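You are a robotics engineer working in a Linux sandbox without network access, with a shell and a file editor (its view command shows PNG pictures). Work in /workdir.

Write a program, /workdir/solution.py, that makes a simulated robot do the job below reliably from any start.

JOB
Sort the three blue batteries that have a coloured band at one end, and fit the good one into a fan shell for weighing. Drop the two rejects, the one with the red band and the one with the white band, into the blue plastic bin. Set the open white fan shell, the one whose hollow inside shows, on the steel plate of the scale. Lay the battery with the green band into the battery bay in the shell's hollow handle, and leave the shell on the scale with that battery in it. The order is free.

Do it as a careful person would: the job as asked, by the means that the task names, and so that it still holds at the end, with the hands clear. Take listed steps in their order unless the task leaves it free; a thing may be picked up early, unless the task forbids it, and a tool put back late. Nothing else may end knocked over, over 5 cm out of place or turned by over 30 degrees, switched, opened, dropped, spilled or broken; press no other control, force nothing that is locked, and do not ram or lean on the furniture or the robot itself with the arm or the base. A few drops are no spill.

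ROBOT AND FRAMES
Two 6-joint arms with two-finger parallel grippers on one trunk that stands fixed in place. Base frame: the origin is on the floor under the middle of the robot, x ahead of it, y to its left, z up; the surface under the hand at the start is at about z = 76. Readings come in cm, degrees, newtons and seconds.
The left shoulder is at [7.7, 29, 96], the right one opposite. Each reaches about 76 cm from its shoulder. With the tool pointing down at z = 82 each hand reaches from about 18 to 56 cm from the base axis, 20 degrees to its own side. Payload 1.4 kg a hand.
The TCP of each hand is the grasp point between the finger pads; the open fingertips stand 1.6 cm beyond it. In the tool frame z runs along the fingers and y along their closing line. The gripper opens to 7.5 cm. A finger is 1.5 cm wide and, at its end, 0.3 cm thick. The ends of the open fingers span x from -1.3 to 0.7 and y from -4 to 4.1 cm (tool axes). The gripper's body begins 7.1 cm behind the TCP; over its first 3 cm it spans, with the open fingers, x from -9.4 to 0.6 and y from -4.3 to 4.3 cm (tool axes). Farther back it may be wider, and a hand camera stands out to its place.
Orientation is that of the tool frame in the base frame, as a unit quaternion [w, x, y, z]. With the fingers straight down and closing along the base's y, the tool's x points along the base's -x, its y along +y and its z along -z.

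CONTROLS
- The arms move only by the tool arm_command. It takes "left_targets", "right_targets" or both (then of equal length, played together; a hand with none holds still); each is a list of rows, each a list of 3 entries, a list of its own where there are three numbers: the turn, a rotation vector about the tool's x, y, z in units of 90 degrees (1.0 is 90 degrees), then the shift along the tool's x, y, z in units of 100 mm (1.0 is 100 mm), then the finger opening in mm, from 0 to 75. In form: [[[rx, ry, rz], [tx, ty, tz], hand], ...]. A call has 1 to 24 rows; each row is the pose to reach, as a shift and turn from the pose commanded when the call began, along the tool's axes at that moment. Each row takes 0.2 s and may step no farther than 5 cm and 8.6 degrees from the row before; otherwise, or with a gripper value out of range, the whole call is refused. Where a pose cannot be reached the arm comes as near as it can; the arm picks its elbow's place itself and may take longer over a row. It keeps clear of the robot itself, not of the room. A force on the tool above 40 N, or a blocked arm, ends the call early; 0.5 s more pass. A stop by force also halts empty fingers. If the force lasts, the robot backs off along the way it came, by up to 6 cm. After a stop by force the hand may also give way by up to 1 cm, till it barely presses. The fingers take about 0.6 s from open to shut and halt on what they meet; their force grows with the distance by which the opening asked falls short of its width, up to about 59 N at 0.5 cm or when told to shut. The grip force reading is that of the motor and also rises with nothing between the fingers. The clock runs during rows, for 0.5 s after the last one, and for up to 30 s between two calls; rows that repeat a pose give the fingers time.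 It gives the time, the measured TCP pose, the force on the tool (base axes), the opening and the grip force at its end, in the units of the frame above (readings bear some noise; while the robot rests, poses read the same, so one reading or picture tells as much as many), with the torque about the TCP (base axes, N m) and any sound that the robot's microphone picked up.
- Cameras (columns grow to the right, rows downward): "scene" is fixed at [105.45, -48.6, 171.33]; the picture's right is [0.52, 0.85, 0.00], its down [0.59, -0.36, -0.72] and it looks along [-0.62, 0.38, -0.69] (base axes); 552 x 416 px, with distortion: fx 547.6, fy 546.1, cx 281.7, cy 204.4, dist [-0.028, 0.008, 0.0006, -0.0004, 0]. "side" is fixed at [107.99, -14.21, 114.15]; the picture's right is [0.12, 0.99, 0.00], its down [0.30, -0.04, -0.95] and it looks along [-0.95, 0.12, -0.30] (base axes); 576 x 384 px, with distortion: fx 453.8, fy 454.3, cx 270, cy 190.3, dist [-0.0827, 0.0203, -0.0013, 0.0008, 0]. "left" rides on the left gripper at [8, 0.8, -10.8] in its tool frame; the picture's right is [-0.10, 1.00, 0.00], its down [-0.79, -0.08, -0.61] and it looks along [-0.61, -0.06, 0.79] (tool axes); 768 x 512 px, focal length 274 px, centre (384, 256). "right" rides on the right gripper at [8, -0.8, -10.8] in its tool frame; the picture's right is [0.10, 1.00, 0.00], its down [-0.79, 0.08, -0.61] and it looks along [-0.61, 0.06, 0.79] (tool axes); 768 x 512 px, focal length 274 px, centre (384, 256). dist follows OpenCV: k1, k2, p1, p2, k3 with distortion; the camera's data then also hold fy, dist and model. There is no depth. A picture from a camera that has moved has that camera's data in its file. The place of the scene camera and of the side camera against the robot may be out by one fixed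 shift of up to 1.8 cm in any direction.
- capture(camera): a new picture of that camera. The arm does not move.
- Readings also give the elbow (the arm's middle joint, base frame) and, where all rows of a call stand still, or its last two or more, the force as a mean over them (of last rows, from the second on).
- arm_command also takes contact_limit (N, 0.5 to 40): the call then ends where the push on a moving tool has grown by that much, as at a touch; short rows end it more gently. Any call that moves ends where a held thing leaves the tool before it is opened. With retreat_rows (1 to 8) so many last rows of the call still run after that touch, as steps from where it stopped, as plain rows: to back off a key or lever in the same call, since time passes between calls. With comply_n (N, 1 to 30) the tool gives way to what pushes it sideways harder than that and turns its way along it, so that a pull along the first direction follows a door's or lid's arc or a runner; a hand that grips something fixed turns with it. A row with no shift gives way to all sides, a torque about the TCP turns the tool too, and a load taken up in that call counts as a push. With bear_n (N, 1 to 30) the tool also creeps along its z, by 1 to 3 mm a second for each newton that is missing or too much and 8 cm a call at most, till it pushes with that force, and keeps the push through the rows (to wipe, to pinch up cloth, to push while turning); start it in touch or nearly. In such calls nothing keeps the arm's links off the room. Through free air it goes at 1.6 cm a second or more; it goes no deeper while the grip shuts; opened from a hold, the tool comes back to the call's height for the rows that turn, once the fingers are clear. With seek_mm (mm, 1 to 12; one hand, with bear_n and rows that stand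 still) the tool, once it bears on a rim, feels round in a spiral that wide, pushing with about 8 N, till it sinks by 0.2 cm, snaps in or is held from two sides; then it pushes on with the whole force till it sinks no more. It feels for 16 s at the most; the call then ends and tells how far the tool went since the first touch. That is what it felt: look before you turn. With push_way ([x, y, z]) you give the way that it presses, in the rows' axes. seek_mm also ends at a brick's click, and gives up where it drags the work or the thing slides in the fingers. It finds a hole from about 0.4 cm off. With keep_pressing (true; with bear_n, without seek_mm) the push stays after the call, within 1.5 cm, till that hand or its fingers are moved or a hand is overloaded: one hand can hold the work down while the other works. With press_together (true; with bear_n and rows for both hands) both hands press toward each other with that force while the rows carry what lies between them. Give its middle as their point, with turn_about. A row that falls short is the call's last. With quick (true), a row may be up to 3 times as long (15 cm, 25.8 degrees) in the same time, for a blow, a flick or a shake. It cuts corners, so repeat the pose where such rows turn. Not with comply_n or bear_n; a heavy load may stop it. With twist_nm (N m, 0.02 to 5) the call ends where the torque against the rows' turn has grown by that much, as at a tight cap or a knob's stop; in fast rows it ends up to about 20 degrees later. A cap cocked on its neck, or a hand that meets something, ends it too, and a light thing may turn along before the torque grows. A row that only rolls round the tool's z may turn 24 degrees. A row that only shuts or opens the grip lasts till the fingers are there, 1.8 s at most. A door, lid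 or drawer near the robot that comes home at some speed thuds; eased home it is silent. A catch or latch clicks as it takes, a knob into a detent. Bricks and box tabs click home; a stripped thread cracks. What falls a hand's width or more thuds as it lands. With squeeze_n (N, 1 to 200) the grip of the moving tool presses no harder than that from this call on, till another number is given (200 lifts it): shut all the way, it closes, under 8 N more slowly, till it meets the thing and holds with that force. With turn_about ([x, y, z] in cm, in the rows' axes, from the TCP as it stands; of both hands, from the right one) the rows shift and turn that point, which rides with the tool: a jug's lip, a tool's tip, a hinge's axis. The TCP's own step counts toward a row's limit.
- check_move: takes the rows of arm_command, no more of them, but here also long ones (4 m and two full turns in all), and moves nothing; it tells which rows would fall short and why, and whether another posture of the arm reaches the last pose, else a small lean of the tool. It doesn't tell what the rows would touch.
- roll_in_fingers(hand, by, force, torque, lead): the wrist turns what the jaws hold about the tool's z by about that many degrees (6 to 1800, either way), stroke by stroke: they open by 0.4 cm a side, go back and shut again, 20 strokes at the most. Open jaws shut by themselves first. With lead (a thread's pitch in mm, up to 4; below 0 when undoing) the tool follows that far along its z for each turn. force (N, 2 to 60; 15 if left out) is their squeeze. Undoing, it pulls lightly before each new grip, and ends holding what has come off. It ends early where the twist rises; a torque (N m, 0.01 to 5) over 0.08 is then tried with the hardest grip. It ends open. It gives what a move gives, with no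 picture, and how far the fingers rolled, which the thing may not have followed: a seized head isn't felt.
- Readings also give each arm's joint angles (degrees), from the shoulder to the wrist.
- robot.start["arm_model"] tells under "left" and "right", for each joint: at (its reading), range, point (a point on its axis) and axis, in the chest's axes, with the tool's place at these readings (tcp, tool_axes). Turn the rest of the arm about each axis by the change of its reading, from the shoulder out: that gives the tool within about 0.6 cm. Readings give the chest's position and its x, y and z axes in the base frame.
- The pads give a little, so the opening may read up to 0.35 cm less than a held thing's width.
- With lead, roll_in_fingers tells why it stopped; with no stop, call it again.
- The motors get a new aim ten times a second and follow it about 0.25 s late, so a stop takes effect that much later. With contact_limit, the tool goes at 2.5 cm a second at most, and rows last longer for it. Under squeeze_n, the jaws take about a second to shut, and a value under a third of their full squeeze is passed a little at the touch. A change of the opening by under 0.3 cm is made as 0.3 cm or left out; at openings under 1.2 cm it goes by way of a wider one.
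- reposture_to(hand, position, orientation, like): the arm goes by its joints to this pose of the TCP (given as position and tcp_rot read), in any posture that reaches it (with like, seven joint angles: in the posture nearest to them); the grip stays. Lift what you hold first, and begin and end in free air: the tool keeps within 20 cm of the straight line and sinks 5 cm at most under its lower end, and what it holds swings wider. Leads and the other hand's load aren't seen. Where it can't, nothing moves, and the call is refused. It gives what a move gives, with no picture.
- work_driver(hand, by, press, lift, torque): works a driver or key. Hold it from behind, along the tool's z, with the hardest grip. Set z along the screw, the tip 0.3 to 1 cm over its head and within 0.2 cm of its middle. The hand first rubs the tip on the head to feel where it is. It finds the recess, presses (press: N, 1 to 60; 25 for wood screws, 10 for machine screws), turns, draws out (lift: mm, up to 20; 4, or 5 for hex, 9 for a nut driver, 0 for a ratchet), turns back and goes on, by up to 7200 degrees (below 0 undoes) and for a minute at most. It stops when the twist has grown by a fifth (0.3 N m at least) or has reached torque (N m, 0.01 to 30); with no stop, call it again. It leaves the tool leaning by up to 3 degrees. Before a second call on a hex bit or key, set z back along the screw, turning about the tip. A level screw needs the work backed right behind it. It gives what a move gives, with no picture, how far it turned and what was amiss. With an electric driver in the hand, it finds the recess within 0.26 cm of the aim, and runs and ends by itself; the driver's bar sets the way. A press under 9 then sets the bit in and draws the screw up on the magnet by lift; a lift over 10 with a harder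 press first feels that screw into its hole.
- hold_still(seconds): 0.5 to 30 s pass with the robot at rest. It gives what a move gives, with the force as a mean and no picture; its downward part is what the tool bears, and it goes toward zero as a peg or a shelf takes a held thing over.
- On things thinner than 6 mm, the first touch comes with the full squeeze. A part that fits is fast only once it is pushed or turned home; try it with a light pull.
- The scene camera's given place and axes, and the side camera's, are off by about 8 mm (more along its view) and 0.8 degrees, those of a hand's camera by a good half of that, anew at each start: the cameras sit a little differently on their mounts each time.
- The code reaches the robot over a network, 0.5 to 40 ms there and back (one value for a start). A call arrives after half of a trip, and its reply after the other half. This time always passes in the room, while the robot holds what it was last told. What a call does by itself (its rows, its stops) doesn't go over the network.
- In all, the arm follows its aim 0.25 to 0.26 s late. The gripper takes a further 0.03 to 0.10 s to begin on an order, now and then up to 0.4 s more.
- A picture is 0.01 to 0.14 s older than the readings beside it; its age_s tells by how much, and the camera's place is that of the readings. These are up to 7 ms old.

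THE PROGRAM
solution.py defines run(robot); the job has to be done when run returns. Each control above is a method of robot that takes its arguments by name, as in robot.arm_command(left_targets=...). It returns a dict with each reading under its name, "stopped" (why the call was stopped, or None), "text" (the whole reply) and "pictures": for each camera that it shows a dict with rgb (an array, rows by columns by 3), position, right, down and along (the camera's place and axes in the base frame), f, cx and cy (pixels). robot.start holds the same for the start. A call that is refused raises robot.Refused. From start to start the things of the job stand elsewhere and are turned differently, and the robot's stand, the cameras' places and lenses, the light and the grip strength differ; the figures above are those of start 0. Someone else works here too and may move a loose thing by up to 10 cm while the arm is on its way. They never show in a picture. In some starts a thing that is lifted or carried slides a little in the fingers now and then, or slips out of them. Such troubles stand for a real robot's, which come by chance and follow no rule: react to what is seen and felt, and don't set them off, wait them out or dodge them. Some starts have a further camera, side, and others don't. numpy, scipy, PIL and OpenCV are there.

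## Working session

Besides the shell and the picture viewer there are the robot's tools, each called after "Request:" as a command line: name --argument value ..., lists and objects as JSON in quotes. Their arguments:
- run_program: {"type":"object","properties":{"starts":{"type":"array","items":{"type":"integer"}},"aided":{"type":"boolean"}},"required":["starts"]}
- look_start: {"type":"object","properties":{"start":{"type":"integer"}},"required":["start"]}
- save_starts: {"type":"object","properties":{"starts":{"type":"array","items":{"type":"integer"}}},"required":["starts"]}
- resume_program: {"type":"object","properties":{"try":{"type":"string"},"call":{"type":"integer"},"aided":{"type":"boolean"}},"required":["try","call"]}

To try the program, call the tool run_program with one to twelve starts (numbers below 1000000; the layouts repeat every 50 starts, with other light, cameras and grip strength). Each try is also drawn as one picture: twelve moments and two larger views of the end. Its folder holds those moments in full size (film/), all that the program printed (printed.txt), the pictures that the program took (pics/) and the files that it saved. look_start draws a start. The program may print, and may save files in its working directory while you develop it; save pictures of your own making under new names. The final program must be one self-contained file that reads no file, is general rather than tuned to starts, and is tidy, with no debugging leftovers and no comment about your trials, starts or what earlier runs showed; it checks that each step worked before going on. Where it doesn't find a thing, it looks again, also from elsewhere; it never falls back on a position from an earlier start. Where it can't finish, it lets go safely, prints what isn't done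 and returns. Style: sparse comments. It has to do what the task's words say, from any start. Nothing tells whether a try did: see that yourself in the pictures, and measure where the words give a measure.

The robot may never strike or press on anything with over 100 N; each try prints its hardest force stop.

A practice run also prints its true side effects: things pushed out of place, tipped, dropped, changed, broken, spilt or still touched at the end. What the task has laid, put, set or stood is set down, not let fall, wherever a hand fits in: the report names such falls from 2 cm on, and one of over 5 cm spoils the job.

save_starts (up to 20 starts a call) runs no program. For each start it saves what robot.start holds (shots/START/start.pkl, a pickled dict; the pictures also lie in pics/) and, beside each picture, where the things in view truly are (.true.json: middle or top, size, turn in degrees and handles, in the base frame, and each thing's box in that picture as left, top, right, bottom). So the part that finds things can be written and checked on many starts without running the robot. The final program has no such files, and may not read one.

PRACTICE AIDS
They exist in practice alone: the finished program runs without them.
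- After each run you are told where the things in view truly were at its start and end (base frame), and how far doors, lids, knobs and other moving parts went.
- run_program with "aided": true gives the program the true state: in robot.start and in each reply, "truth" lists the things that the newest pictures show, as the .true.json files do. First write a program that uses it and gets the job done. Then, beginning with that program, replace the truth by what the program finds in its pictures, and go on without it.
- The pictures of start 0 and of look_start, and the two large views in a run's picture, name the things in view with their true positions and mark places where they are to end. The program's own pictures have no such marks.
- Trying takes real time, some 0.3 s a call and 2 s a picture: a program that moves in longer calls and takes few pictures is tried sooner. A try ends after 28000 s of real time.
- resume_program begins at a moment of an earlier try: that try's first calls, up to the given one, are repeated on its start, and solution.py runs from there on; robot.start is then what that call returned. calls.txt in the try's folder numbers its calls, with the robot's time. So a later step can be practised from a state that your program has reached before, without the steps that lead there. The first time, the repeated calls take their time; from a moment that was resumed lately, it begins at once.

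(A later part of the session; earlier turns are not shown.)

```bash
cd /workdir && sed -n 480,900p solution.py
```

```text
    if near is not None:
        distances = np.linalg.norm(spots - near[:2, 3], axis=1)
        score -= 0.004 * np.clip(distances, 12, 50) + (distances < 8)
    return flat(*spots[score.argmax()], TABLE, 0)


def camera_shift(view):
    """How far a hand camera sits from its given place, judged by where it sees the fingers, or None."""
    x, _, support = fit_edges(view, "fingers", lambda x: view.tool @ pose(x), (0.5, 0.5, 0.5), 1.2)
    return -x if support > 0.7 else None


# Arm: where its first axis meets the shoulder's height, its links, and the wrist's centre in the tool frame.
SHOULDER = {"left": (6.0, 30.0, 96.0), "right": (6.0, -30.0, 96.0)}
SHOULDER_OFFSET, UPPER_ARM, FOREARM, WRIST_LINK, ELBOW_OFFSET = 2.0, 26.4, 25.23, 7.4, 13.77
WRIST = np.array([-4.33, 0.0, -16.66])
STRETCH = 50.0  # With a straighter elbow the hand is slow to settle.
DOWN = np.diag([-1.0, 1.0, -1.0])
WIDE = 7.5


class Setback(Exception):
    """A step did not go as planned."""


def postures(hand, tools):
    """Bearing, reach and height of the wrist from the shoulder, then its pitch, sway and roll."""
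    x, y, z = (tools[:, :3, :3] @ WRIST + tools[:, :3, 3] - SHOULDER[hand]).T
    bearing = np.degrees(np.arctan2(y, x))
    wrist = Rotation.from_euler("z", -bearing[:, None], degrees=True) * Rotation.from_matrix(tools[:, :3, :3] @ DOWN)
    return np.column_stack([bearing, np.hypot(x, y), z, wrist.as_euler("YXZ", degrees=True)])


def tool_in(hand, posture):
    heading = turn(z=posture[0])
    axes = heading @ Rotation.from_euler("YXZ", posture[3:], degrees=True).as_matrix() @ DOWN
    return pose(SHOULDER[hand] + heading @ (posture[1], 0, posture[2]) - axes @ WRIST, axes)


def reserve(hand, tools):
    """About how many degrees each tool pose keeps from the arm's limits."""
    _, reach, height, pitch, sway, roll = postures(hand, tools).T
    out = reach - SHOULDER_OFFSET + WRIST_LINK * np.sin(np.radians(pitch))
    up = height + WRIST_LINK * np.cos(np.radians(pitch))
    span = np.hypot(out, up)
    bend = np.arccos(np.clip((span ** 2 - UPPER_ARM ** 2 - FOREARM ** 2) / (2 * UPPER_ARM * FOREARM), -1, 1))
    lift = np.degrees(np.arctan2(out, up) - np.arctan2(FOREARM * np.sin(bend), UPPER_ARM + FOREARM * np.cos(bend)))
    flex = 180 + pitch - lift - np.degrees(bend) - ELBOW_OFFSET
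    return np.min([8 * (STRETCH - span), 118 - abs(roll), 88 - abs(flex), 88 - abs(sway),
                   160 - np.degrees(bend), lift + 88], axis=0)


def within_reach(hand, tool):
    """The tool pose, leaned outward or rolled back as little as it takes for the arm to reach it."""
    if reserve(hand, tool[None])[0] > 1:
        return tool
    heading = turn(z=postures(hand, tool[None])[0, 0])
    changes = sorted(product(range(25), range(-9, 10, 3)), key=lambda change: change[0] + abs(change[1]))
    options = np.array([pose(tool[:3, 3], heading @ turn(y=-lean) @ heading.T @ tool[:3, :3] @ turn(z=roll))
                        for lean, roll in changes])
    reachable = reserve(hand, options) > 1
    if not reachable.any():
        raise Setback(f"the {hand} arm cannot reach that pose")
    return options[reachable.argmax()]


def block(xs, ys, zs, spacing):
    """Points that fill a box."""
    spans = [np.linspace(low, high, int((high - low) / spacing) + 2) for low, high in (xs, ys, zs)]
    return np.array(list(product(*spans)))


BODIES = {"battery": block((-HALF_LENGTH, HALF_LENGTH), (-RADIUS, RADIUS), (-RADIUS, RADIUS), 1.9),
          "shell": block((-9.75, 9.75), (-3.3, 3.3), (0, 2.6), 2.7)}


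def kind_of(name):
    return "battery" if name in COLOURS else name


def fingertips(gap):
    tip = block((-0.45, 0.6), (0, 0.25), (FINGERTIP, FINGERTIP), 2)
    return np.vstack([on_finger(tip, gap, side) for side in (-1, 1)])


def hand_points(gap, load=None, hold=None):
    """Points over the fingers, the gripper's body, the camera, the wrist and any load, in the tool frame."""
    far_edge = lambda z: np.interp(z, (-7.1, 1.6), (-8.4, -0.45))
    thickness = lambda z: np.interp(z, FINGER[:5, 2], FINGER[:5, 1])
    sections = [block((far_edge(z), 0.6), (0, thickness(z)), (z, z), 1.5) for z in np.linspace(FINGERTIP, -6, 7)]
    finger = np.unique(np.vstack([*sections, block((-9.6, -7), (0, 2.6), (-5.4, -5.4), 1.5)]), axis=0)
    return np.vstack([on_finger(finger, gap, -1), on_finger(finger, gap, 1),
                      block((-9.4, 0.6), (-6.5, 6.5), (-10.1, -7.1), 3.1),
                      block((5.8, 10.2), (-2.8, 2.8), (-13, -8.6), 3),
                      block((-8, -0.7), (-3.6, 3.6), (-21, -13), 4.1),
                      apply(hold, BODIES[kind_of(load)]) if load else np.empty((0, 3))])


def wrist_motors(hand, tools):
    """Points over the motors that share the wrist's bearing and pitch, but not its sway and roll."""
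    motors = np.vstack([block((4, 10.3), (-3, 3), (-3, 5), 3.2), block((-4, 4), (-4, 4), (4, 11), 8)])
    axes = Rotation.from_euler("ZY", postures(hand, tools)[:, [0, 3]], degrees=True).as_matrix()
    return motors @ axes.transpose(0, 2, 1) + carried(tools, WRIST[None])


def route(hand, start, end):
    """Poses from start to end as the joints would swing them, but at an evenly changing height."""
    a, b = postures(hand, np.array([start, end]))
    sweep = np.hypot(np.radians(b[0] - a[0]) * max(a[1], b[1]), np.linalg.norm(b[1:3] - a[1:3]))
    count = int(max(sweep / 3, (np.linalg.norm(b[3:] - a[3:]) + abs(b[0] - a[0]) / 2) / 7)) + 1
    poses = [tool_in(hand, posture) for posture in np.linspace(a, b, count + 1)]
    for frame, height in zip(poses, np.linspace(start[2, 3], end[2, 3], count + 1)):
        frame[2, 3] = height
    return poses[1:]


class Arm:
    """One arm with its camera, and what it holds."""

    def __init__(self, robot, hand):
        self.robot, self.hand = robot, hand
        self.read(robot.start)
        self.command, self.opening = self.tool, WIDE
        self.camera_shifts, self.tilt = [], np.zeros(2)
        self.load = self.hold = self.grip = None

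    def read(self, reply):
        w, x, y, z = reply[self.hand + "_tcp_rot"]
        self.tool = pose(reply[self.hand + "_position"], Rotation.from_quat([x, y, z, w]).as_matrix())
        self.gap, self.force = reply[self.hand + "_finger_gap"], reply[self.hand + "_force"]

    def look(self, picture=None):
        view = View(picture or self.robot.capture(camera=self.hand)["pictures"][self.hand], self.tool, self.gap)
        shift = camera_shift(view) if self.gap > WIDE - 0.3 else None
        if shift is not None:
            self.camera_shifts.append(shift)
        view.mount(np.median(self.camera_shifts or [np.zeros(3)], axis=0))
        return view

    def aim(self, tools):
        """The readings at which the tool truly has these poses, going by the tilt last seen."""
        tools = np.array(tools)
        tools[..., :3, :3] = turn(*self.tilt) @ tools[..., :3, :3]
        return tools

    def cloud(self, tools, points):
        """These points of the hand, and those of the wrist's motors, at each of the tool poses."""
        return np.concatenate([carried(tools, points), wrist_motors(self.hand, tools)], axis=1)

    def follow(self, poses, stride=4.5, **options):
        poses, path = [within_reach(self.hand, frame) for frame in poses], []
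        for a, b in zip([self.command] + poses, poses):
            shift, rotation = b[:3, 3] - a[:3, 3], turn_between(a, b)
            count = int(max(np.linalg.norm(shift) / stride, np.linalg.norm(rotation) / 8.4)) + 1
            shares = np.arange(1, count + 1) / count
            path += [pose(a[:3, 3] + share * shift, a[:3, :3] @ turn(*share * rotation)) for share in shares]
        path.append(path[-1])
        for first in range(0, len(path), 24):
            part = path[first:first + 24]
            rows = [[list(turn_between(self.command, frame) / 90),
                     list(apply(inverse(self.command), frame[:3, 3]) / 10), 10.0 * self.opening] for frame in part]
            reply = self.robot.arm_command(**{self.hand + "_targets": rows}, **options)
            self.read(reply)
            self.command = part[-1]
            if reply["stopped"]:
                self.command = self.tool
                raise Setback(f"the {self.hand} arm stopped: {reply['stopped']}")
            if "out of reach" in reply["text"] and self.miss(self.command) > 1:
                self.command = self.tool
        if self.miss(path[-1]) > 4:
            self.command = self.tool
            raise Setback(f"the {self.hand} arm fell short")

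    def miss(self, target):
        return np.linalg.norm(target[:3, 3] - self.tool[:3, 3])

    def move(self, target, tries=1, tolerance=0.12):
        """Bring the readings to the target in a straight line, allowing for how far the arm trails its command."""
        for _ in range(tries):
            trail = self.command[:3, 3] - self.tool[:3, 3]
            axes = target[:3, :3] @ self.tool[:3, :3].T @ self.command[:3, :3]
            self.follow([pose(target[:3, 3] + np.clip(trail, (-1, -1, -1.2), (1, 1, 2)), axes)], stride=2)
            if self.miss(target) < tolerance:
                return

    def open_to(self, opening, **options):
        self.opening = opening
        self.follow([self.command] * 2, **options)

    def set_down(self, target):
        self.move(raised(target, 1), tries=3, tolerance=0.2)
        self.lower_until_borne(raised(target, -1), 0.4)

    def lower_until_borne(self, target, step):
        """Come down to the target's height, or until something bears the tool."""
        while self.tool[2, 3] > target[2, 3] + 0.15:
            before = self.tool[2, 3]
            asked = np.clip(before - target[2, 3], 0.4, step)
            self.follow([raised(self.command, -asked)])
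            pressing = self.force[2] > 3.5 or self.command[2, 3] < self.tool[2, 3] - 1.6
            if pressing and before - self.tool[2, 3] < asked / 2:
                return


HOVER = 9.0
HOPELESS = 30.0
SHELF = (pose((3, 0, 89)), np.array([13.0, 40.0, 3.0]))
SEAT = flat(*BAY, 180)
LEAD = np.outer(np.arange(HALF_LENGTH, 16, 0.5), (1, 0, 0))

# Half sizes about each thing's origin; the shell, the scale and the bin have theirs on the underside.
EXTENTS = {"battery": (HALF_LENGTH, RADIUS, RADIUS), "shell": (9.75, 3.3, 2.6), "scale": (11.0, 8.5, 1.8),
           "bin": (8.0, 6.2, 6.6), "leads": (10.0, 8.0, 13.0), "post": (4.0, 4.0, 100.0)}

# A way to grip: the opening before and after, the squeeze, the gaps of a sound hold, how far the fingertips reach
# below the spot, and how far the tool may tilt about the thing's length.
Grip = namedtuple("Grip", "opening squeeze gaps depth tilt")
ROUND_BATTERY = Grip(3.5, 25, (1.45, 2.05), 0.7, 24)
ABOVE_RAILS = Grip(2.6, 15, (1.2, 2.05), 0.1, 6)
ROUND_SHELL = Grip(WIDE, 20, (4.0, 6.0), 0.8, 12)
BY_WALL = Grip(2.6, 20, (-1.0, 1.0), 0.5, 33)

LABELS = {"shell": "fan shell", **{colour: f"{colour}-banded battery" for colour in COLOURS}}
REJECTS = ("red", "white")
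STEPS = {"red": "in the bin", "white": "in the bin", "shell": "on the scale", "green": "in the battery bay"}


class OutOfReach(Setback):
    """No arm can both take a thing and put it where it belongs."""


class Goals:
    """Poses in which a thing may be put, each with a cost, and the things on which it then rests."""

    def __init__(self, options, on=()):
        self.frames, self.costs = map(np.array, zip(*options))
        self.on = on

    def at(self, place):
        return Goals(zip(place @ self.frames, self.costs), self.on)


def label(name):
    return LABELS.get(name, name)


def box_distance(points, frame, half):
    excess = np.abs(apply(inverse(frame), points))[..., :len(half)] - half
    return np.linalg.norm(np.maximum(excess, 0), axis=-1) + np.minimum(excess.max(axis=-1), 0)


def grasp_spots(name, grip, leads):
    if grip is ROUND_SHELL:
        return [(pose((1.0, 0.55, 1.3)), 0), (pose((3.5, 0.55, 1.3)), 0.7), (pose((-2.0, 0.62, 1.3)), 3)]
    if grip is BY_WALL:
        return [(flat(-2.3, -1.55, 1.9, -5), 5), (flat(0, 2.95, 1.9, 5), 5)]
    offsets = (-0.5, 0.0, 0.5, 1.2, 2.0) if name == "green" else (-2.0, -1.2, 0.0, 0.5, 1.2, 2.0)
    on_lead = lambda x: np.exp(-(np.subtract(leads, x) / 1.5) ** 2).max(initial=0)
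    return [(pose((x, 0, 0)), (x - 0.4) ** 2 / 2 + 6 * on_lead(x)) for x in offsets]


def grasps(name, grips, leads):
    """Each way to hold a thing: the grip, its pose in the tool frame, the tool poses that lead there, their costs."""
    floor, leeway = (0.3, 0.8) if name == "shell" else (0.1 - RADIUS, 0.15)
    spots = [(grip, *spot) for grip in grips for spot in grasp_spots(name, grip, leads)]
    for (grip, spot, cost), flip, lean in product(spots, (0, 180), range(-20, 31, 5)):
        tips, sides = fingertips(grip.opening), np.arange(-grip.tilt, grip.tilt + 1, 3)
        upright = pose(axes=turn(z=flip) @ turn(y=-lean) @ DOWN)
        upright = backed(upright, (-apply(upright, tips)[:, 2].min() - grip.depth) / -upright[2, 2])
        takes = np.array([spot @ pose(axes=turn(x=side)) @ upright for side in sides])
        shortfalls = np.maximum(floor - carried(takes, tips)[..., 2].min(axis=1), 0)
        takes = np.array([backed(take, shortfall / -take[2, 2]) for take, shortfall in zip(takes, shortfalls)])
        cost += 2 * (name in REJECTS and flip == 180)  # In the bin a lead on the camera's side could catch on it.
        costs = cost + (lean / 18) ** 2 + (2.4 * sides / grip.tilt) ** 2 / (1 if name in COLOURS else 3)
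        yield grip, inverse(spot @ upright), takes, costs + (shortfalls / leeway) ** 2


def bin_goals():
    """Poses for a reject in the bin, best where the rim does not bend its lead up into the gripper."""
    options = []
    for x, y, yaw, pitch, roll in product((-2, 0, 2), (0, -2, 2), range(0, 360, 15), (-15, 0, 15, 28), (0, -20, 20)):
        frame = flat(0, 0, 0, yaw) @ pose((x, y, 1.9 + abs(pitch) / 25), turn(y=-pitch) @ turn(x=roll))
        lead = apply(frame, LEAD)
        at_rim = lead[(box_distance(lead, pose(), BIN_SIZE[:2] / 2) > 0).argmax()]
        options.append((frame, max(BIN_SIZE[2] + 1 - at_rim[2], 0) * 0.7 + abs(y) / 10))
    return Goals(options)


def strain(arm, tools):
    """The cost of working at these tool poses and hovering behind them, as far as the joints go."""
    least = np.minimum(reserve(arm.hand, tools), reserve(arm.hand, backed(tools, HOVER)))
    return np.where(least > 1, 6 * np.exp(-np.maximum(least, 0) / 5), np.inf)


def tilted(tools):
    return (np.degrees(np.arccos(np.clip(-tools[:, 2, 2], -1, 1))) / 25) ** 2


class Job:
    def __init__(self, robot):
        self.robot = robot
        self.arms = [Arm(robot, "left"), Arm(robot, "right")]
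        self.things = {}
        self.done, self.lost = set(), set()
        self.postponed = {}
        self.begun, self.failed = [], []
        self.near_edge = None

    # Finding things

    def over(self, name, frame, margin=0.0):
        return name in self.things and box_distance(frame[:3, 3], self.things[name], EXTENTS[name][:2]) < margin

    def guesses(self, view, name):
        if name == "scale":
            return find_box(view, "grey", SCALE_SIZE, SCALE_SIZE[2], np.arange(-40, 41, 5))
        if name == "bin":
            return [guess @ flat(0, 0, 0, yaw) for guess in find_box(view, "bin", BIN_SIZE, 4, np.arange(0, 180, 10))
                    for yaw in (0, 45, 90, 135)]
        at = lambda z: find_shell(view, z) if name == "shell" else view.batteries(z, name)
        found = [guess for guess in at(TABLE) if not self.over("scale", guess, -1.5) and not self.over("bin", guess)]
        found += [guess for guess in at(TABLE + SCALE_SIZE[2]) if self.over("scale", guess, 1.5)]
        if name == "shell" and name in self.lost:
            found += [leaning for guess in at(TABLE + 1) for leaning in propped(guess)]
        if name == "white" and "shell" in self.done:
            # Lying in the white shell, any battery may seem to have a white band.
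            found = [guess for guess in found if not self.over("shell", guess, 4)]
        return found

    def fit(self, view, name, guesses, tilt=(0, 0), shown=0.5, support=0.58):
        """The best sighting of a thing near any of these poses, or None."""
        kind = kind_of(name)
        sightings = [Sighting(view, kind, guess, tilt) for guess in guesses]
        sightings = [s for s in sightings if s.shown >= shown and s.support >= support and s.pose[2, 2] > 0.7
                     and (kind != "battery" or shows_band(view, s.as_seen, name))]
        return max(sightings, key=lambda s: s.merit, default=None)

    def find(self, view, name, **limits):
        return self.fit(view, name, self.guesses(view, name), **limits)

    def survey(self, views, names):
        """Note where most of the views agree that these things are; returns the names that none shows."""
        missing = []
        for name in names:
            seen = [s for s in (self.find(view, name, shown=0.6) for view in views) if s]
            groups = [[b for b in seen if apart(a.pose, b.pose) < 6] for a in seen]
            if not groups:
                missing.append(name)
                continue
            group = max(groups, key=lambda group: sum(s.support for s in group))
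            best = max(group, key=lambda s: s.support * s.shown)
            x, y = np.mean([s.pose[:2, 3] for s in group], axis=0)
            self.things[name] = pose((x, y, best.guess[2, 3]), best.pose[:3, :3])
            if name == "scale" and self.near_edge is None:
                self.near_edge = x - SCALE_SIZE[0] / 2  # The table surely reaches as far as the scale on it.
        return missing

    def note_post(self, views):
        """Find the post, once each view is brought into line with the others by where it shows the bin."""
        agreed = self.things.get("bin")
        for view in views if agreed is not None else ():
            seen = self.find(view, "bin", shown=0.6)
            if seen and apart(seen.pose, agreed) < 6:
                view.camera = pose(agreed[:3, 3] - seen.pose[:3, 3]) @ seen.pose @ inverse(seen.as_seen) @ view.camera
        self.things["post"] = find_post(views, agreed)

    def fixed_view(self, camera, pictures=None):
        return View((pictures or self.robot.capture(camera=camera)["pictures"])[camera])

    def fixed_views(self, pictures=None):
        cameras = [camera for camera in ("scene", "side") if camera in self.robot.start["pictures"]]
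        return [self.fixed_view(camera, pictures) for camera in cameras]

    def overview(self):
        for arm in self.arms:
            self.park(arm)
        return self.fixed_views() + [arm.look() for arm in self.arms]

    def search(self, *names):
        """Look for those things that aren't known: with the arms out of the way, then from several places."""
        missing = [name for name in names if name not in self.things]
        self.lost.update(missing)
        missing = missing and self.survey(self.overview(), missing)
        for arm, (x, y, yaw) in product(self.arms, [(36, 24, 0), (42, 6, -40), (30, 6, -10), (28, 16, -110)]):
            if missing:
                side = 1 if arm.hand == "left" else -1
                self.make_way(arm)
                self.travel(arm, pose((x, side * y, TABLE + 18), turn(z=side * yaw) @ DOWN), WIDE)
                view = arm.look()
                missing = self.survey([view], missing)
                self.done.update(name for name in missing if self.binned(view, name))
                missing = [name for name in missing if name not in self.things]
        if missing:
            raise Setback("could not find the " + " or the ".join(map(label, missing)))

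    def sight(self, arm, name, view=None, **limits):
        """Fit a thing where it was last seen or else anywhere in the hand camera's picture."""
        view = view or arm.look()
        seen = self.fit(view, name, [self.things[name]], arm.tilt, **limits)
        if not seen or seen.support < 0.75:
            guesses = [self.things[name], *self.guesses(view, name)]
            guesses += propped(self.things[name]) if name == "shell" and name in self.lost else []
            afresh = self.fit(view, name, guesses, **limits)
            seen = max(filter(None, (seen, afresh)), key=lambda s: s.merit, default=None)
        if not seen or seen.support < 0.65:
            nearby = [self.things[name] @ flat(x, y, 0, yaw)
                      for x, y, yaw in product((-2, 0, 2), (-2.4, -1.2, 0, 1.2, 2.4), (-12, 0, 12))]
            seen = self.fit(view, name, nearby, arm.tilt, **{**limits, "support": 0.65}) or seen
        if not seen:
            del self.things[name]
            raise Setback(f"the {label(name)} is not where it was")
        self.things[name], arm.tilt = seen.pose, seen.tilt
        return seen

    def note_neighbours(self, view, name):
        for other in list(self.things):
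            if other not in (name, "post", *self.done) and apart(self.things[other], view.tool) < 25:
                seen = self.find(view, other, shown=0.65, support=0.7)
                if seen and apart(seen.pose, view.tool) < 22:
                    self.things[other] = seen.pose
```

```bash
cd /workdir && sed -n 900,1346p solution.py
```

```text
    def binned(self, view, name):
        """Whether the picture shows this reject in the bin; if so its place is noted."""
        found = find_batteries(view, TABLE + 0.6, in_bin=True).get(name) if name in REJECTS else None
        if found is None or not self.over("bin", found):
            return False
        self.things[name] = found
        return True

    def off_centre(self):
        return apart(self.things["scale"] @ pose((PAN_MIDDLE, 0, 0)), self.things["shell"])

    def lead_under_scale(self, battery):
        gaps = box_distance(apply(battery, LEAD), self.things["scale"], EXTENTS["scale"][:2])
        return gaps.min() < 4 and not self.over("scale", battery)

    # Keeping clear

    def clearance(self, cloud, ignore=()):
        """How far each set of points keeps from everything known."""
        least = 3 * box_distance(cloud, *SHELF)
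        for name, frame in self.things.items():
            if name in ignore:
                continue
            half = np.array(EXTENTS[kind_of(name)])
            distance = box_distance(cloud, frame, half)
            if name == "bin":
                inside = -box_distance(cloud, frame, half[:2] - 1)
                dips_in = np.take_along_axis(inside, cloud[..., 2].argmin(axis=1)[:, None], axis=1) > -0.5
                distance = np.where(dips_in, np.maximum(inside, cloud[..., 2] - TABLE - half[2]), distance)
            # The post is known only roughly, so it counts from farther away.
            least = np.minimum(least, (distance - 1) / 3 if name == "post" else distance)
        return least.min(axis=1)

    def cheapest(self, arm, points, tools, costs, ignore, limit=HOPELESS):
        """The cost and the index of the best tool pose, once nearby things and earlier failures count too."""
        costs = costs + sum(2 * np.exp(-np.linalg.norm(tools - tool, axis=(1, 2)) / 2)
                            for hand, tool in self.failed if hand == arm.hand)
        best = np.inf, 0
        for batch in np.array_split(np.argsort(costs), len(costs) // 30 + 1):
            if costs[batch[0]] >= min(best[0], limit):
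                break
            clouds = [arm.cloud(backed(tools[batch], back), points) for back in (0, 5)]
            room = np.minimum(*(self.clearance(cloud, ignore) for cloud in clouds))
            best = min(best, *zip(costs[batch] + 8 * np.exp(-room / 0.6), batch))
        return best

    def travel(self, arm, target, opening=None):
        """Swing to the target, as low and as directly as the things on the way allow."""
        def room(tools):
            cloud = arm.cloud(tools, hand_points(arm.gap if arm.load else WIDE, arm.load, arm.hold))
            least = self.clearance(cloud, (arm.load,))
            if "bin" in self.things and self.done.intersection(REJECTS):
                least = np.minimum(least, box_distance(cloud, self.things["bin"], EXTENTS["leads"]).min(axis=1) / 3)
            return least

        ends = np.array([arm.command, target])
        room_at_ends, best = room(ends), None
        # A battery goes high enough for its lead to hang clear.
        heights = (11, 14, 18, 22) if arm.load in COLOURS and apart(*ends) > 6 else (0, 5, 7, 9.5, 12, 16, 22)
        for inward, height in product((0, 6, -5, 12), heights):
            stops = [tool_in(arm.hand, posture + (0, -inward, max(TABLE + height - end[2, 3], 0), 0, 0, 0))
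                     for end, posture in zip(ends, postures(arm.hand, ends))]
            stops = [arm.command, *stops, target]
            path = np.array([frame for a, b in zip(stops, stops[1:]) for frame in route(arm.hand, a, b)])
            from_ends = np.linalg.norm(path[:, None, :2, 3] - ends[:, :2, 3], axis=2)
            needed = np.minimum((room_at_ends - 0.2 + 0.15 * from_ends).min(axis=1), 1.2)
            merit = min((room(path) - needed).min(), 0) + min(reserve(arm.hand, path).min() + 1, 0) / 3
            if best is None or merit > best[0] + 0.1:
                best = merit, path
            if merit >= 0:
                break
        if np.linalg.norm(turn_between(arm.command, target)) > 40:
            arm.tilt = np.zeros(2)
        arm.opening = opening or arm.opening
        arm.follow(list(best[1]))

    def park(self, arm):
        side = 1 if arm.hand == "left" else -1
        rest = pose((29, 40 * side, TABLE + 24), turn(z=20 * side) @ DOWN)
        if arm.miss(rest) > 4:
            self.travel(arm, rest)

    def make_way(self, arm):
        self.park(self.arms[1 - self.arms.index(arm)])

    # Picking and placing

    def best_goal(self, arm, name, grip, hold, goals, limit=HOPELESS):
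        tools = goals.frames @ inverse(hold)
        points = hand_points(np.mean(grip.gaps), name, hold)
        costs = goals.costs + strain(arm, tools) + tilted(tools)
        return self.cheapest(arm, points, tools, costs, (name, *goals.on), limit)

    def choose_goal(self, arm, goals):
        cost, best = self.best_goal(arm, arm.load, arm.grip, arm.hold, goals)
        if cost > HOPELESS:
            raise Setback(f"the {label(arm.load)} cannot be put there with this grip")
        return goals.frames[best]

    def choose_grasp(self, name, goals, leads, current, loyalty):
        """The arm, the grip, the tool's pose and the hold with which a thing is best taken for one of the goals."""
        leaning = leans(self.things[name])
        beneath = [other for other in ("scale", "shell") if self.over(other, self.things[name]) and not leaning]
        if name == "shell":
            grips = (BY_WALL,) if leaning else (ROUND_SHELL, BY_WALL)
        else:
            grips = (ABOVE_RAILS if "shell" in beneath else ROUND_BATTERY,)
        options = []
        for (grip, hold, takes, costs), arm in product(grasps(name, grips, leads), self.arms):
            tools, points = self.things[name] @ takes, hand_points(grip.opening)
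            turned = np.linalg.norm(tools[:, :3, :3] - arm.tool[:3, :3], axis=(1, 2)) > 0.6
            change = loyalty * (turned | (apart(tools[0], arm.tool) > 8)) + (loyalty - 1.5) * (arm is not current)
            costs = costs + strain(arm, arm.aim(tools)) + change
            cost, best = self.cheapest(arm, points, tools, costs, (name, *beneath))
            options.append((cost, arm, grip, takes[best], hold))
        least, choice = HOPELESS, None
        for cost, arm, grip, take, hold in sorted(options, key=lambda option: option[0]):
            cost += self.best_goal(arm, name, grip, hold, goals, least - cost)[0] if cost < least else 0
            if cost < least:
                least, choice = cost, (arm, grip, take, hold)
        if not choice:
            raise OutOfReach(f"the {label(name)} is out of reach")
        return choice

    def waits(self, name):
        """Whether a battery was put off and no other has been taken away since."""
        return self.postponed.get(name) == self.done - {"shell"}

    def hover(self, name, goals):
        """Bring the better arm over a thing; returns it with the sighting, the grasp and the hold."""
        arm, seen, leads = None, None, []
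        for loyalty in (1.5, 1.5, 4, 6, 8, 8):
            best, grip, take, hold = self.choose_grasp(name, goals, leads, arm, loyalty)
            above = backed(self.things[name] @ take, HOVER)
            if best is arm and apart(above, arm.tool) < 4 and np.linalg.norm(turn_between(above, arm.tool)) < 25:
                arm.grip = grip
                return arm, seen, take, hold
            arm = best
            self.make_way(arm)
            self.travel(arm, above, WIDE)
            view = arm.look()
            seen = self.sight(arm, name, view)
            self.note_neighbours(view, name)
            leads = leads_across(view, seen.as_seen) if name in COLOURS else []
            if len(leads) and not self.waits(name):
                self.postponed[name] = self.done - {"shell"}
                raise Setback(f"a lead lies across the {label(name)}")
        raise Setback(f"no steady approach to the {label(name)}")

    def pick(self, name, goals):
        """Take a thing, looking again at each stage of the way down; returns the arm that holds it."""
        arm, seen, take, hold = self.hover(name, goals)
        self.begun = [(arm.hand, seen.pose @ take)]
        arm.opening = arm.grip.opening
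        for distance in (3.0, 1.5, 0.2, 0, 0, 0) if arm.grip is ABOVE_RAILS else (3.0, 0.2, 0, 0, 0):
            before = seen.pose
            arm.move(backed(arm.aim(seen.pose @ take), distance), tries=1 if distance > 2 else 2)
            seen = self.sight(arm, name, shown=0.4, support=0.5)
            if apart(before, seen.pose) > 2 or abs(wrap(yaw_of(before) - yaw_of(seen.pose))) > 15:
                raise Setback(f"the {label(name)} has moved")
            error = apply(inverse(seen.pose @ take), arm.tool[:3, 3])
            blocked = distance < 1 and error[2] < -1 and arm.force[2] > 8
            if blocked or (np.abs(error - (0, 0, 0.1)) < (0.5, 0.3, 0.2)).all():
                break
        if np.linalg.norm(error) > 0.9:
            raise Setback(f"the fingers did not get round the {label(name)}")
        arm.open_to(0, squeeze_n=arm.grip.squeeze)
        self.check_gap(arm, name)
        arm.load, arm.hold = name, pose(-error * (1, 0, 1)) @ hold
        arm.move(raised(arm.tool, 3.5), tries=2, tolerance=0.5)
        self.check_hold(arm, arm.look())
        if name in COLOURS and apply(inverse(arm.hold), fingertips(arm.gap))[:, 2].min() > 0.45 - arm.grip.depth:
            raise Setback(f"the {label(name)} hangs at the very tips of the fingers")
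        self.begun = []
        self.lost.discard(name)
        return arm

    def check_gap(self, arm, name):
        low, high = arm.grip.gaps
        if not low < arm.gap < high:
            raise Setback(f"the {label(name)} is not properly between the fingers")

    def check_hold(self, arm, view, measure=True):
        """Measure how the load sits in the fingers, and blank it out of the view."""
        self.check_gap(arm, arm.load)
        kind = kind_of(arm.load)
        held = view.tool @ arm.hold
        if measure:
            spread = (0.8, 0.15, 0.4, 0.01, 6, 2) if kind == "battery" else (0.8, 0.3, 0.5, 6, 6, 5)
            frame, shown, support = fit_free(view, kind, [held], spread)
            if support < 0.7:
                slides = [held @ pose((x, 0, z), turn(y=pitch))
                          for x, z, pitch in product((-1.2, 0, 1.2), (-0.4, 0.2), (-12, 0, 12))]
                frame, shown, support = fit_free(view, kind, [frame] + slides, spread)
            if support < 0.45 or shown < 0.25:
                raise Setback(f"the {label(arm.load)} does not show in the fingers")
            held, arm.hold = frame, inverse(view.tool) @ frame
        view.hide_body(apply(held, BODIES[kind]))

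    def let_go(self, arm, opening, lift=HOVER):
        laid = arm.tool @ arm.hold
        self.things[arm.load] = flat(*laid[:3, 3], yaw_of(laid))
        arm.load = None
        arm.open_to(opening)
        arm.move(backed(arm.tool, lift))
        arm.open_to(WIDE)

    def bring(self, arm, place, goals, height):
        """Carry the load to this height over one of the goals, given in the frame of a place, and sight that place."""
        for _ in range(3):
            before = self.things[place]
            goal = inverse(before) @ self.choose_goal(arm, goals.at(before))
            self.begun = [(arm.hand, before @ goal @ inverse(arm.hold))]
            self.travel(arm, raised(before @ goal, height) @ inverse(arm.hold))
            view = arm.look()
            self.check_hold(arm, view, measure=place != "bin")
            try:
                seen = self.sight(arm, place, view, shown=0.3, support=0.5)
            except Setback:
                if self.survey(self.fixed_views(), [place]):
                    raise
                continue
            swung = abs(wrap(yaw_of(before) - yaw_of(seen.pose)))
            if place == "bin" and swung > 90:
                swung, goal = 180 - swung, flat(0, 0, 0, 180) @ goal
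            if apart(before, seen.pose) < 4 and swung < 25:
                return seen, goal
        raise Setback(f"could not get over the {label(place)}")

    def free_spots(self, name, *preferred):
        """Places on the free middle of the table, which both arms reach."""
        z = TABLE if name == "shell" else TABLE + RADIUS
        middle = list(product(self.near_edge + np.arange(4, 20, 3), range(-12, 13, 3), range(0, 360, 30)))
        spots = np.array([flat(x, y, z, yaw) for x, y, yaw in (*preferred, *middle)])
        costs = np.r_[[-2] * len(preferred), [(abs(x - 36) + abs(y)) / 10 for x, y, _ in middle]]
        bodies = carried(spots, BODIES[kind_of(name)])
        room = self.clearance(bodies, (name,))
        costs += np.where((room > 0) & (bodies[..., 0].min(axis=1) > self.near_edge), np.maximum(4 - room, 0), np.inf)
        best = np.argsort(costs)[:200]
        return Goals(zip(spots[best], costs[best]))

    def put_aside(self, arm, *preferred):
        target = self.choose_goal(arm, self.free_spots(arm.load, *preferred)) @ inverse(arm.hold)
        self.travel(arm, raised(target, 3))
        arm.set_down(arm.aim(target))
        self.let_go(arm, arm.grip.opening)

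    def fetch(self, name, place, goals):
        """Take a thing so that it can go to one of the goals, handing it across the table if need be."""
        try:
            return self.pick(name, goals.at(self.things[place]))
        except OutOfReach:
            self.put_aside(self.pick(name, self.free_spots(name)))
            return self.pick(name, goals.at(self.things[place]))

    def draw_out(self, arm):
        """If the lead of the held battery may run under the scale, pull it out along the table."""
        held = arm.tool @ arm.hold
        if not self.lead_under_scale(held):
            return
        from_scale = lambda point: box_distance(point, self.things["scale"], EXTENTS["scale"][:2])
        ends = [(flat(*held[:3, 3], yaw_of(held) + swing) @ pose((-length, 0, 0)), (swing / 45) ** 2)
                for swing, length in product(range(-90, 91, 15), range(4, 25, 2))]
        goal = self.choose_goal(arm, Goals((end, cost + max(24 - from_scale(end[:3, 3]), 0) / 2) for end, cost in ends))
        watch = lambda: Sighting(self.fixed_view("scene"), "scale", self.things["scale"])
        before, last = watch(), arm.command
        for frame in route(arm.hand, arm.command, goal @ inverse(arm.hold)):
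            arm.follow([frame], stride=1.5)
            now = watch()
            shift = np.linalg.norm(apply(now.pose, SCALE_CORNERS) - apply(before.pose, SCALE_CORNERS), axis=1).max()
            if shift > 1 and min(before.support, now.support) > 0.5:
                print("the lead is caught under the scale")
                arm.follow([last])
                return
            last = frame

    def recover(self, on_the_spot):
        """Empty the hands and lift them clear."""
        reply = self.robot.hold_still(seconds=1)
        for arm in self.arms:
            arm.read(reply)
            if arm.load and arm.gap < arm.grip.gaps[0] / 2:
                del self.things[arm.load]
                arm.load = None
            if arm.load and on_the_spot:
                arm.lower_until_borne(pose((0, 0, TABLE + FINGERTIP)), 0.8)
                self.let_go(arm, arm.grip.opening)
            if arm.load:
                held = arm.tool @ arm.hold
                if self.over("bin", held, 2):
                    arm.move(backed(arm.tool, max(TABLE + 14 - arm.tool[2, 3], 0)))
                self.put_aside(arm, (*held[:2, 3], yaw_of(held)))
            if arm.opening < arm.gap + 0.5 < WIDE:
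                arm.open_to(min(arm.gap + 1, WIDE))
            if arm.tool[2, 3] < TABLE + HOVER:
                arm.move(backed(arm.tool, TABLE + HOVER + 2 - arm.tool[2, 3]))
            if arm.opening < WIDE:
                arm.open_to(WIDE)

    # The steps

    def discard(self, colour):
        self.search("scale", "bin", colour)
        if colour in self.done:
            return
        goals = bin_goals()
        arm = self.fetch(colour, "bin", goals)
        seen, goal = self.bring(arm, "bin", goals, 8.5)
        target = flat(*seen.pose[:2, 3], TABLE, yaw_of(seen.pose)) @ goal @ inverse(arm.hold)
        arm.move(raised(target, 7.5))
        arm.lower_until_borne(target, 1.2)
        if arm.tool[2, 3] > target[2, 3] + 2:
            raise Setback(f"the {label(colour)} does not go down into the bin")
        self.let_go(arm, 3.2, 12)
        del self.things[colour]
        (x, y), axes = arm.tool[:2, 3], turn(z=yaw_of(arm.tool) + 180) @ DOWN
        uprights = np.array([pose((x - back, y, TABLE + 19), axes) for back in (0, 3, 6)])
        free = (reserve(arm.hand, uprights) > -10) & (self.clearance(arm.cloud(uprights, hand_points(WIDE))) > 0.6)
        if free.any():
            arm.follow([uprights[free.argmax()]])
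        if not self.binned(arm.look(), colour) and not self.survey(self.overview(), [colour]):
            raise Setback(f"the {label(colour)} did not stay in the bin")

    def weigh(self, shell):
        self.search("scale", shell)
        # A lead that stays caught under the scale still reaches if the tail points its way.
        tethered = "green" in self.things and self.lead_under_scale(self.things["green"])
        goals = Goals([(flat(PAN_MIDDLE, 0, SCALE_SIZE[2], head + yaw), abs(yaw - 7) / 30 + 3 * (tethered and head > 0))
                       for head, yaw in product((90, -90), range(-20, 31, 10))], on=("scale",))
        arm = self.fetch(shell, "scale", goals)
        seen, goal = self.bring(arm, "scale", goals, 2.0)
        arm.set_down(arm.aim(seen.pose @ goal @ inverse(arm.hold)))
        self.let_go(arm, arm.grip.opening)
        self.sight(arm, shell, shown=0.4, support=0.45)
        if self.off_centre() > 3.5:
            raise Setback("the fan shell is off the middle of the plate")

    def lay_in(self, colour):
        self.search("scale", "shell", colour)
        if self.over("shell", self.things[colour], 4) and self.seated(self.over_bay(), colour):
            return
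        if self.off_centre() > 6:
            self.done.discard("shell")
            raise Setback("the fan shell has left the middle of the plate")
        goals = Goals([(SEAT, 0)], on=("scale", "shell"))
        arm = self.fetch(colour, "shell", goals)
        self.draw_out(arm)
        seen, _ = self.bring(arm, "shell", goals, 3.2)
        for height in (1.2, 0.2, 0, 0, 0, None):
            # The battery may roll about its axis, so the pads are set level across the bay.
            across = arm.hold[:3, :3].T @ (0, 1, 0)
            arm.hold = arm.hold @ pose(axes=turn(x=np.degrees(np.arctan(across[2] / across[1]))))
            inside = SEAT @ inverse(arm.hold)
            inside = raised(inside, max(RAIL_TOP + 0.15 - apply(inside, fingertips(arm.gap))[:, 2].min(), 0.35))
            error = apply(inverse(seen.pose), arm.tool[:3, 3]) - inside[:3, 3]
            if height is None or (np.abs(error) < (0.3, 0.17, 0.15)).all():
                break
            arm.move(arm.aim(seen.pose @ raised(inside, height)), tries=2, tolerance=0.08)
            view = arm.look()
            self.check_hold(arm, view)
            seen = self.sight(arm, "shell", view, shown=0.25, support=0.45)
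        if (np.abs(error) > (0.8, 0.5, 0.8)).any():
            raise Setback(f"the {label(colour)} does not go down into the bay")
        self.let_go(arm, 2.4, 6)
        if not self.seated(arm, colour):
            raise Setback(f"the {label(colour)} does not lie in the bay")

    def over_bay(self):
        """Bring the better arm to where its camera looks into the bay."""
        ways = [pose(BAY, turn(x=side) @ turn(y=lean) @ turn(z=flip) @ DOWN)
                for side, lean, flip in product(range(-24, 25, 8), (-15, 0, 15), (0, 180))]
        tools = backed(self.things["shell"] @ np.array(ways), HOVER)
        ease = lambda arm: self.cheapest(arm, hand_points(WIDE), tools, strain(arm, tools) + tilted(tools), ())
        arm = min(self.arms, key=ease)
        self.make_way(arm)
        self.travel(arm, tools[ease(arm)[1]], WIDE)
        return arm

    def seated(self, arm, colour):
        """Whether the battery lies in the bay; its place is noted if it shows thereabouts."""
        view = arm.look()
        shell = self.sight(arm, "shell", view, shown=0.4, support=0.45)
        seat = shell.as_seen @ SEAT
        guesses = [seat @ pose((x, 0, z), turn(y=pitch)) for x, z, pitch in product((0, -1, 1), (0, 1), (0, -12))]
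        frame, _, support = fit_free(view, "battery", guesses, (1, 0.5, 0.5, 0.01, 6, 8))
        offset = inverse(seat) @ frame
        if support < 0.5:
            return False
        self.things[colour] = flat(*(shell.pose @ SEAT @ offset)[:3, 3], yaw_of(frame))
        return (np.abs(offset[:3, 3]) < (1.1, 0.6, 0.7)).all() and offset[0, 0] > np.cos(np.radians(10))

    def inspect(self):
        """With the hands clear, note where things are and reopen any step whose thing has left its place."""
        views, rejects = self.overview(), self.done.intersection(REJECTS)
        unseen = self.survey(views, ["scale", "bin", *(name for name in STEPS if name not in rejects)])
        for colour in rejects:
            if not any(self.binned(view, colour) for view in views) and not self.survey(views, [colour]):
                self.done.discard(colour)
        if "scale" not in unseen and "shell" not in unseen and self.off_centre() > 6:
            self.done -= {"shell", "green"}
        if "green" not in unseen and not self.over("shell", self.things["green"], 4):
            self.done.discard("green")

    def attempt(self, action, *arguments):
        try:
            action(*arguments)
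            return True
        except Exception as setback:
            print("setback:", setback)
            self.failed += self.begun
            return False
        finally:
            self.begun = []

    def work(self):
        pictures = self.robot.start["pictures"]
        views = self.fixed_views(pictures) + [arm.look(pictures[arm.hand]) for arm in self.arms]
        self.survey(views, ["scale", "bin", *STEPS])
        self.note_post(views)
        actions = {"red": self.discard, "white": self.discard, "shell": self.weigh, "green": self.lay_in}
        tries = dict.fromkeys(STEPS, 0)
        while True:
            ready = [name for name in STEPS
                     if name not in self.done and tries[name] < 7 and (name != "green" or "shell" in self.done)]
            if not ready:
                finished = set(self.done)
                self.attempt(self.inspect)
                if self.done == finished:
                    return
                continue
            name = min(ready, key=lambda name: (self.waits(name), tries[name] // 3))
            tries[name] += 1
            if self.attempt(actions[name], name):
                self.done.add(name)
            elif not any(self.attempt(self.recover, on_the_spot) for on_the_spot in (False, False, True, True)):
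                return
            elif tries[name] % 3 == 0:
                self.attempt(self.inspect)


def run(robot):
    job = Job(robot)
    job.work()
    for name, place in STEPS.items():
        if name not in job.done:
            print(f"not done: the {label(name)} is not {place}")
```

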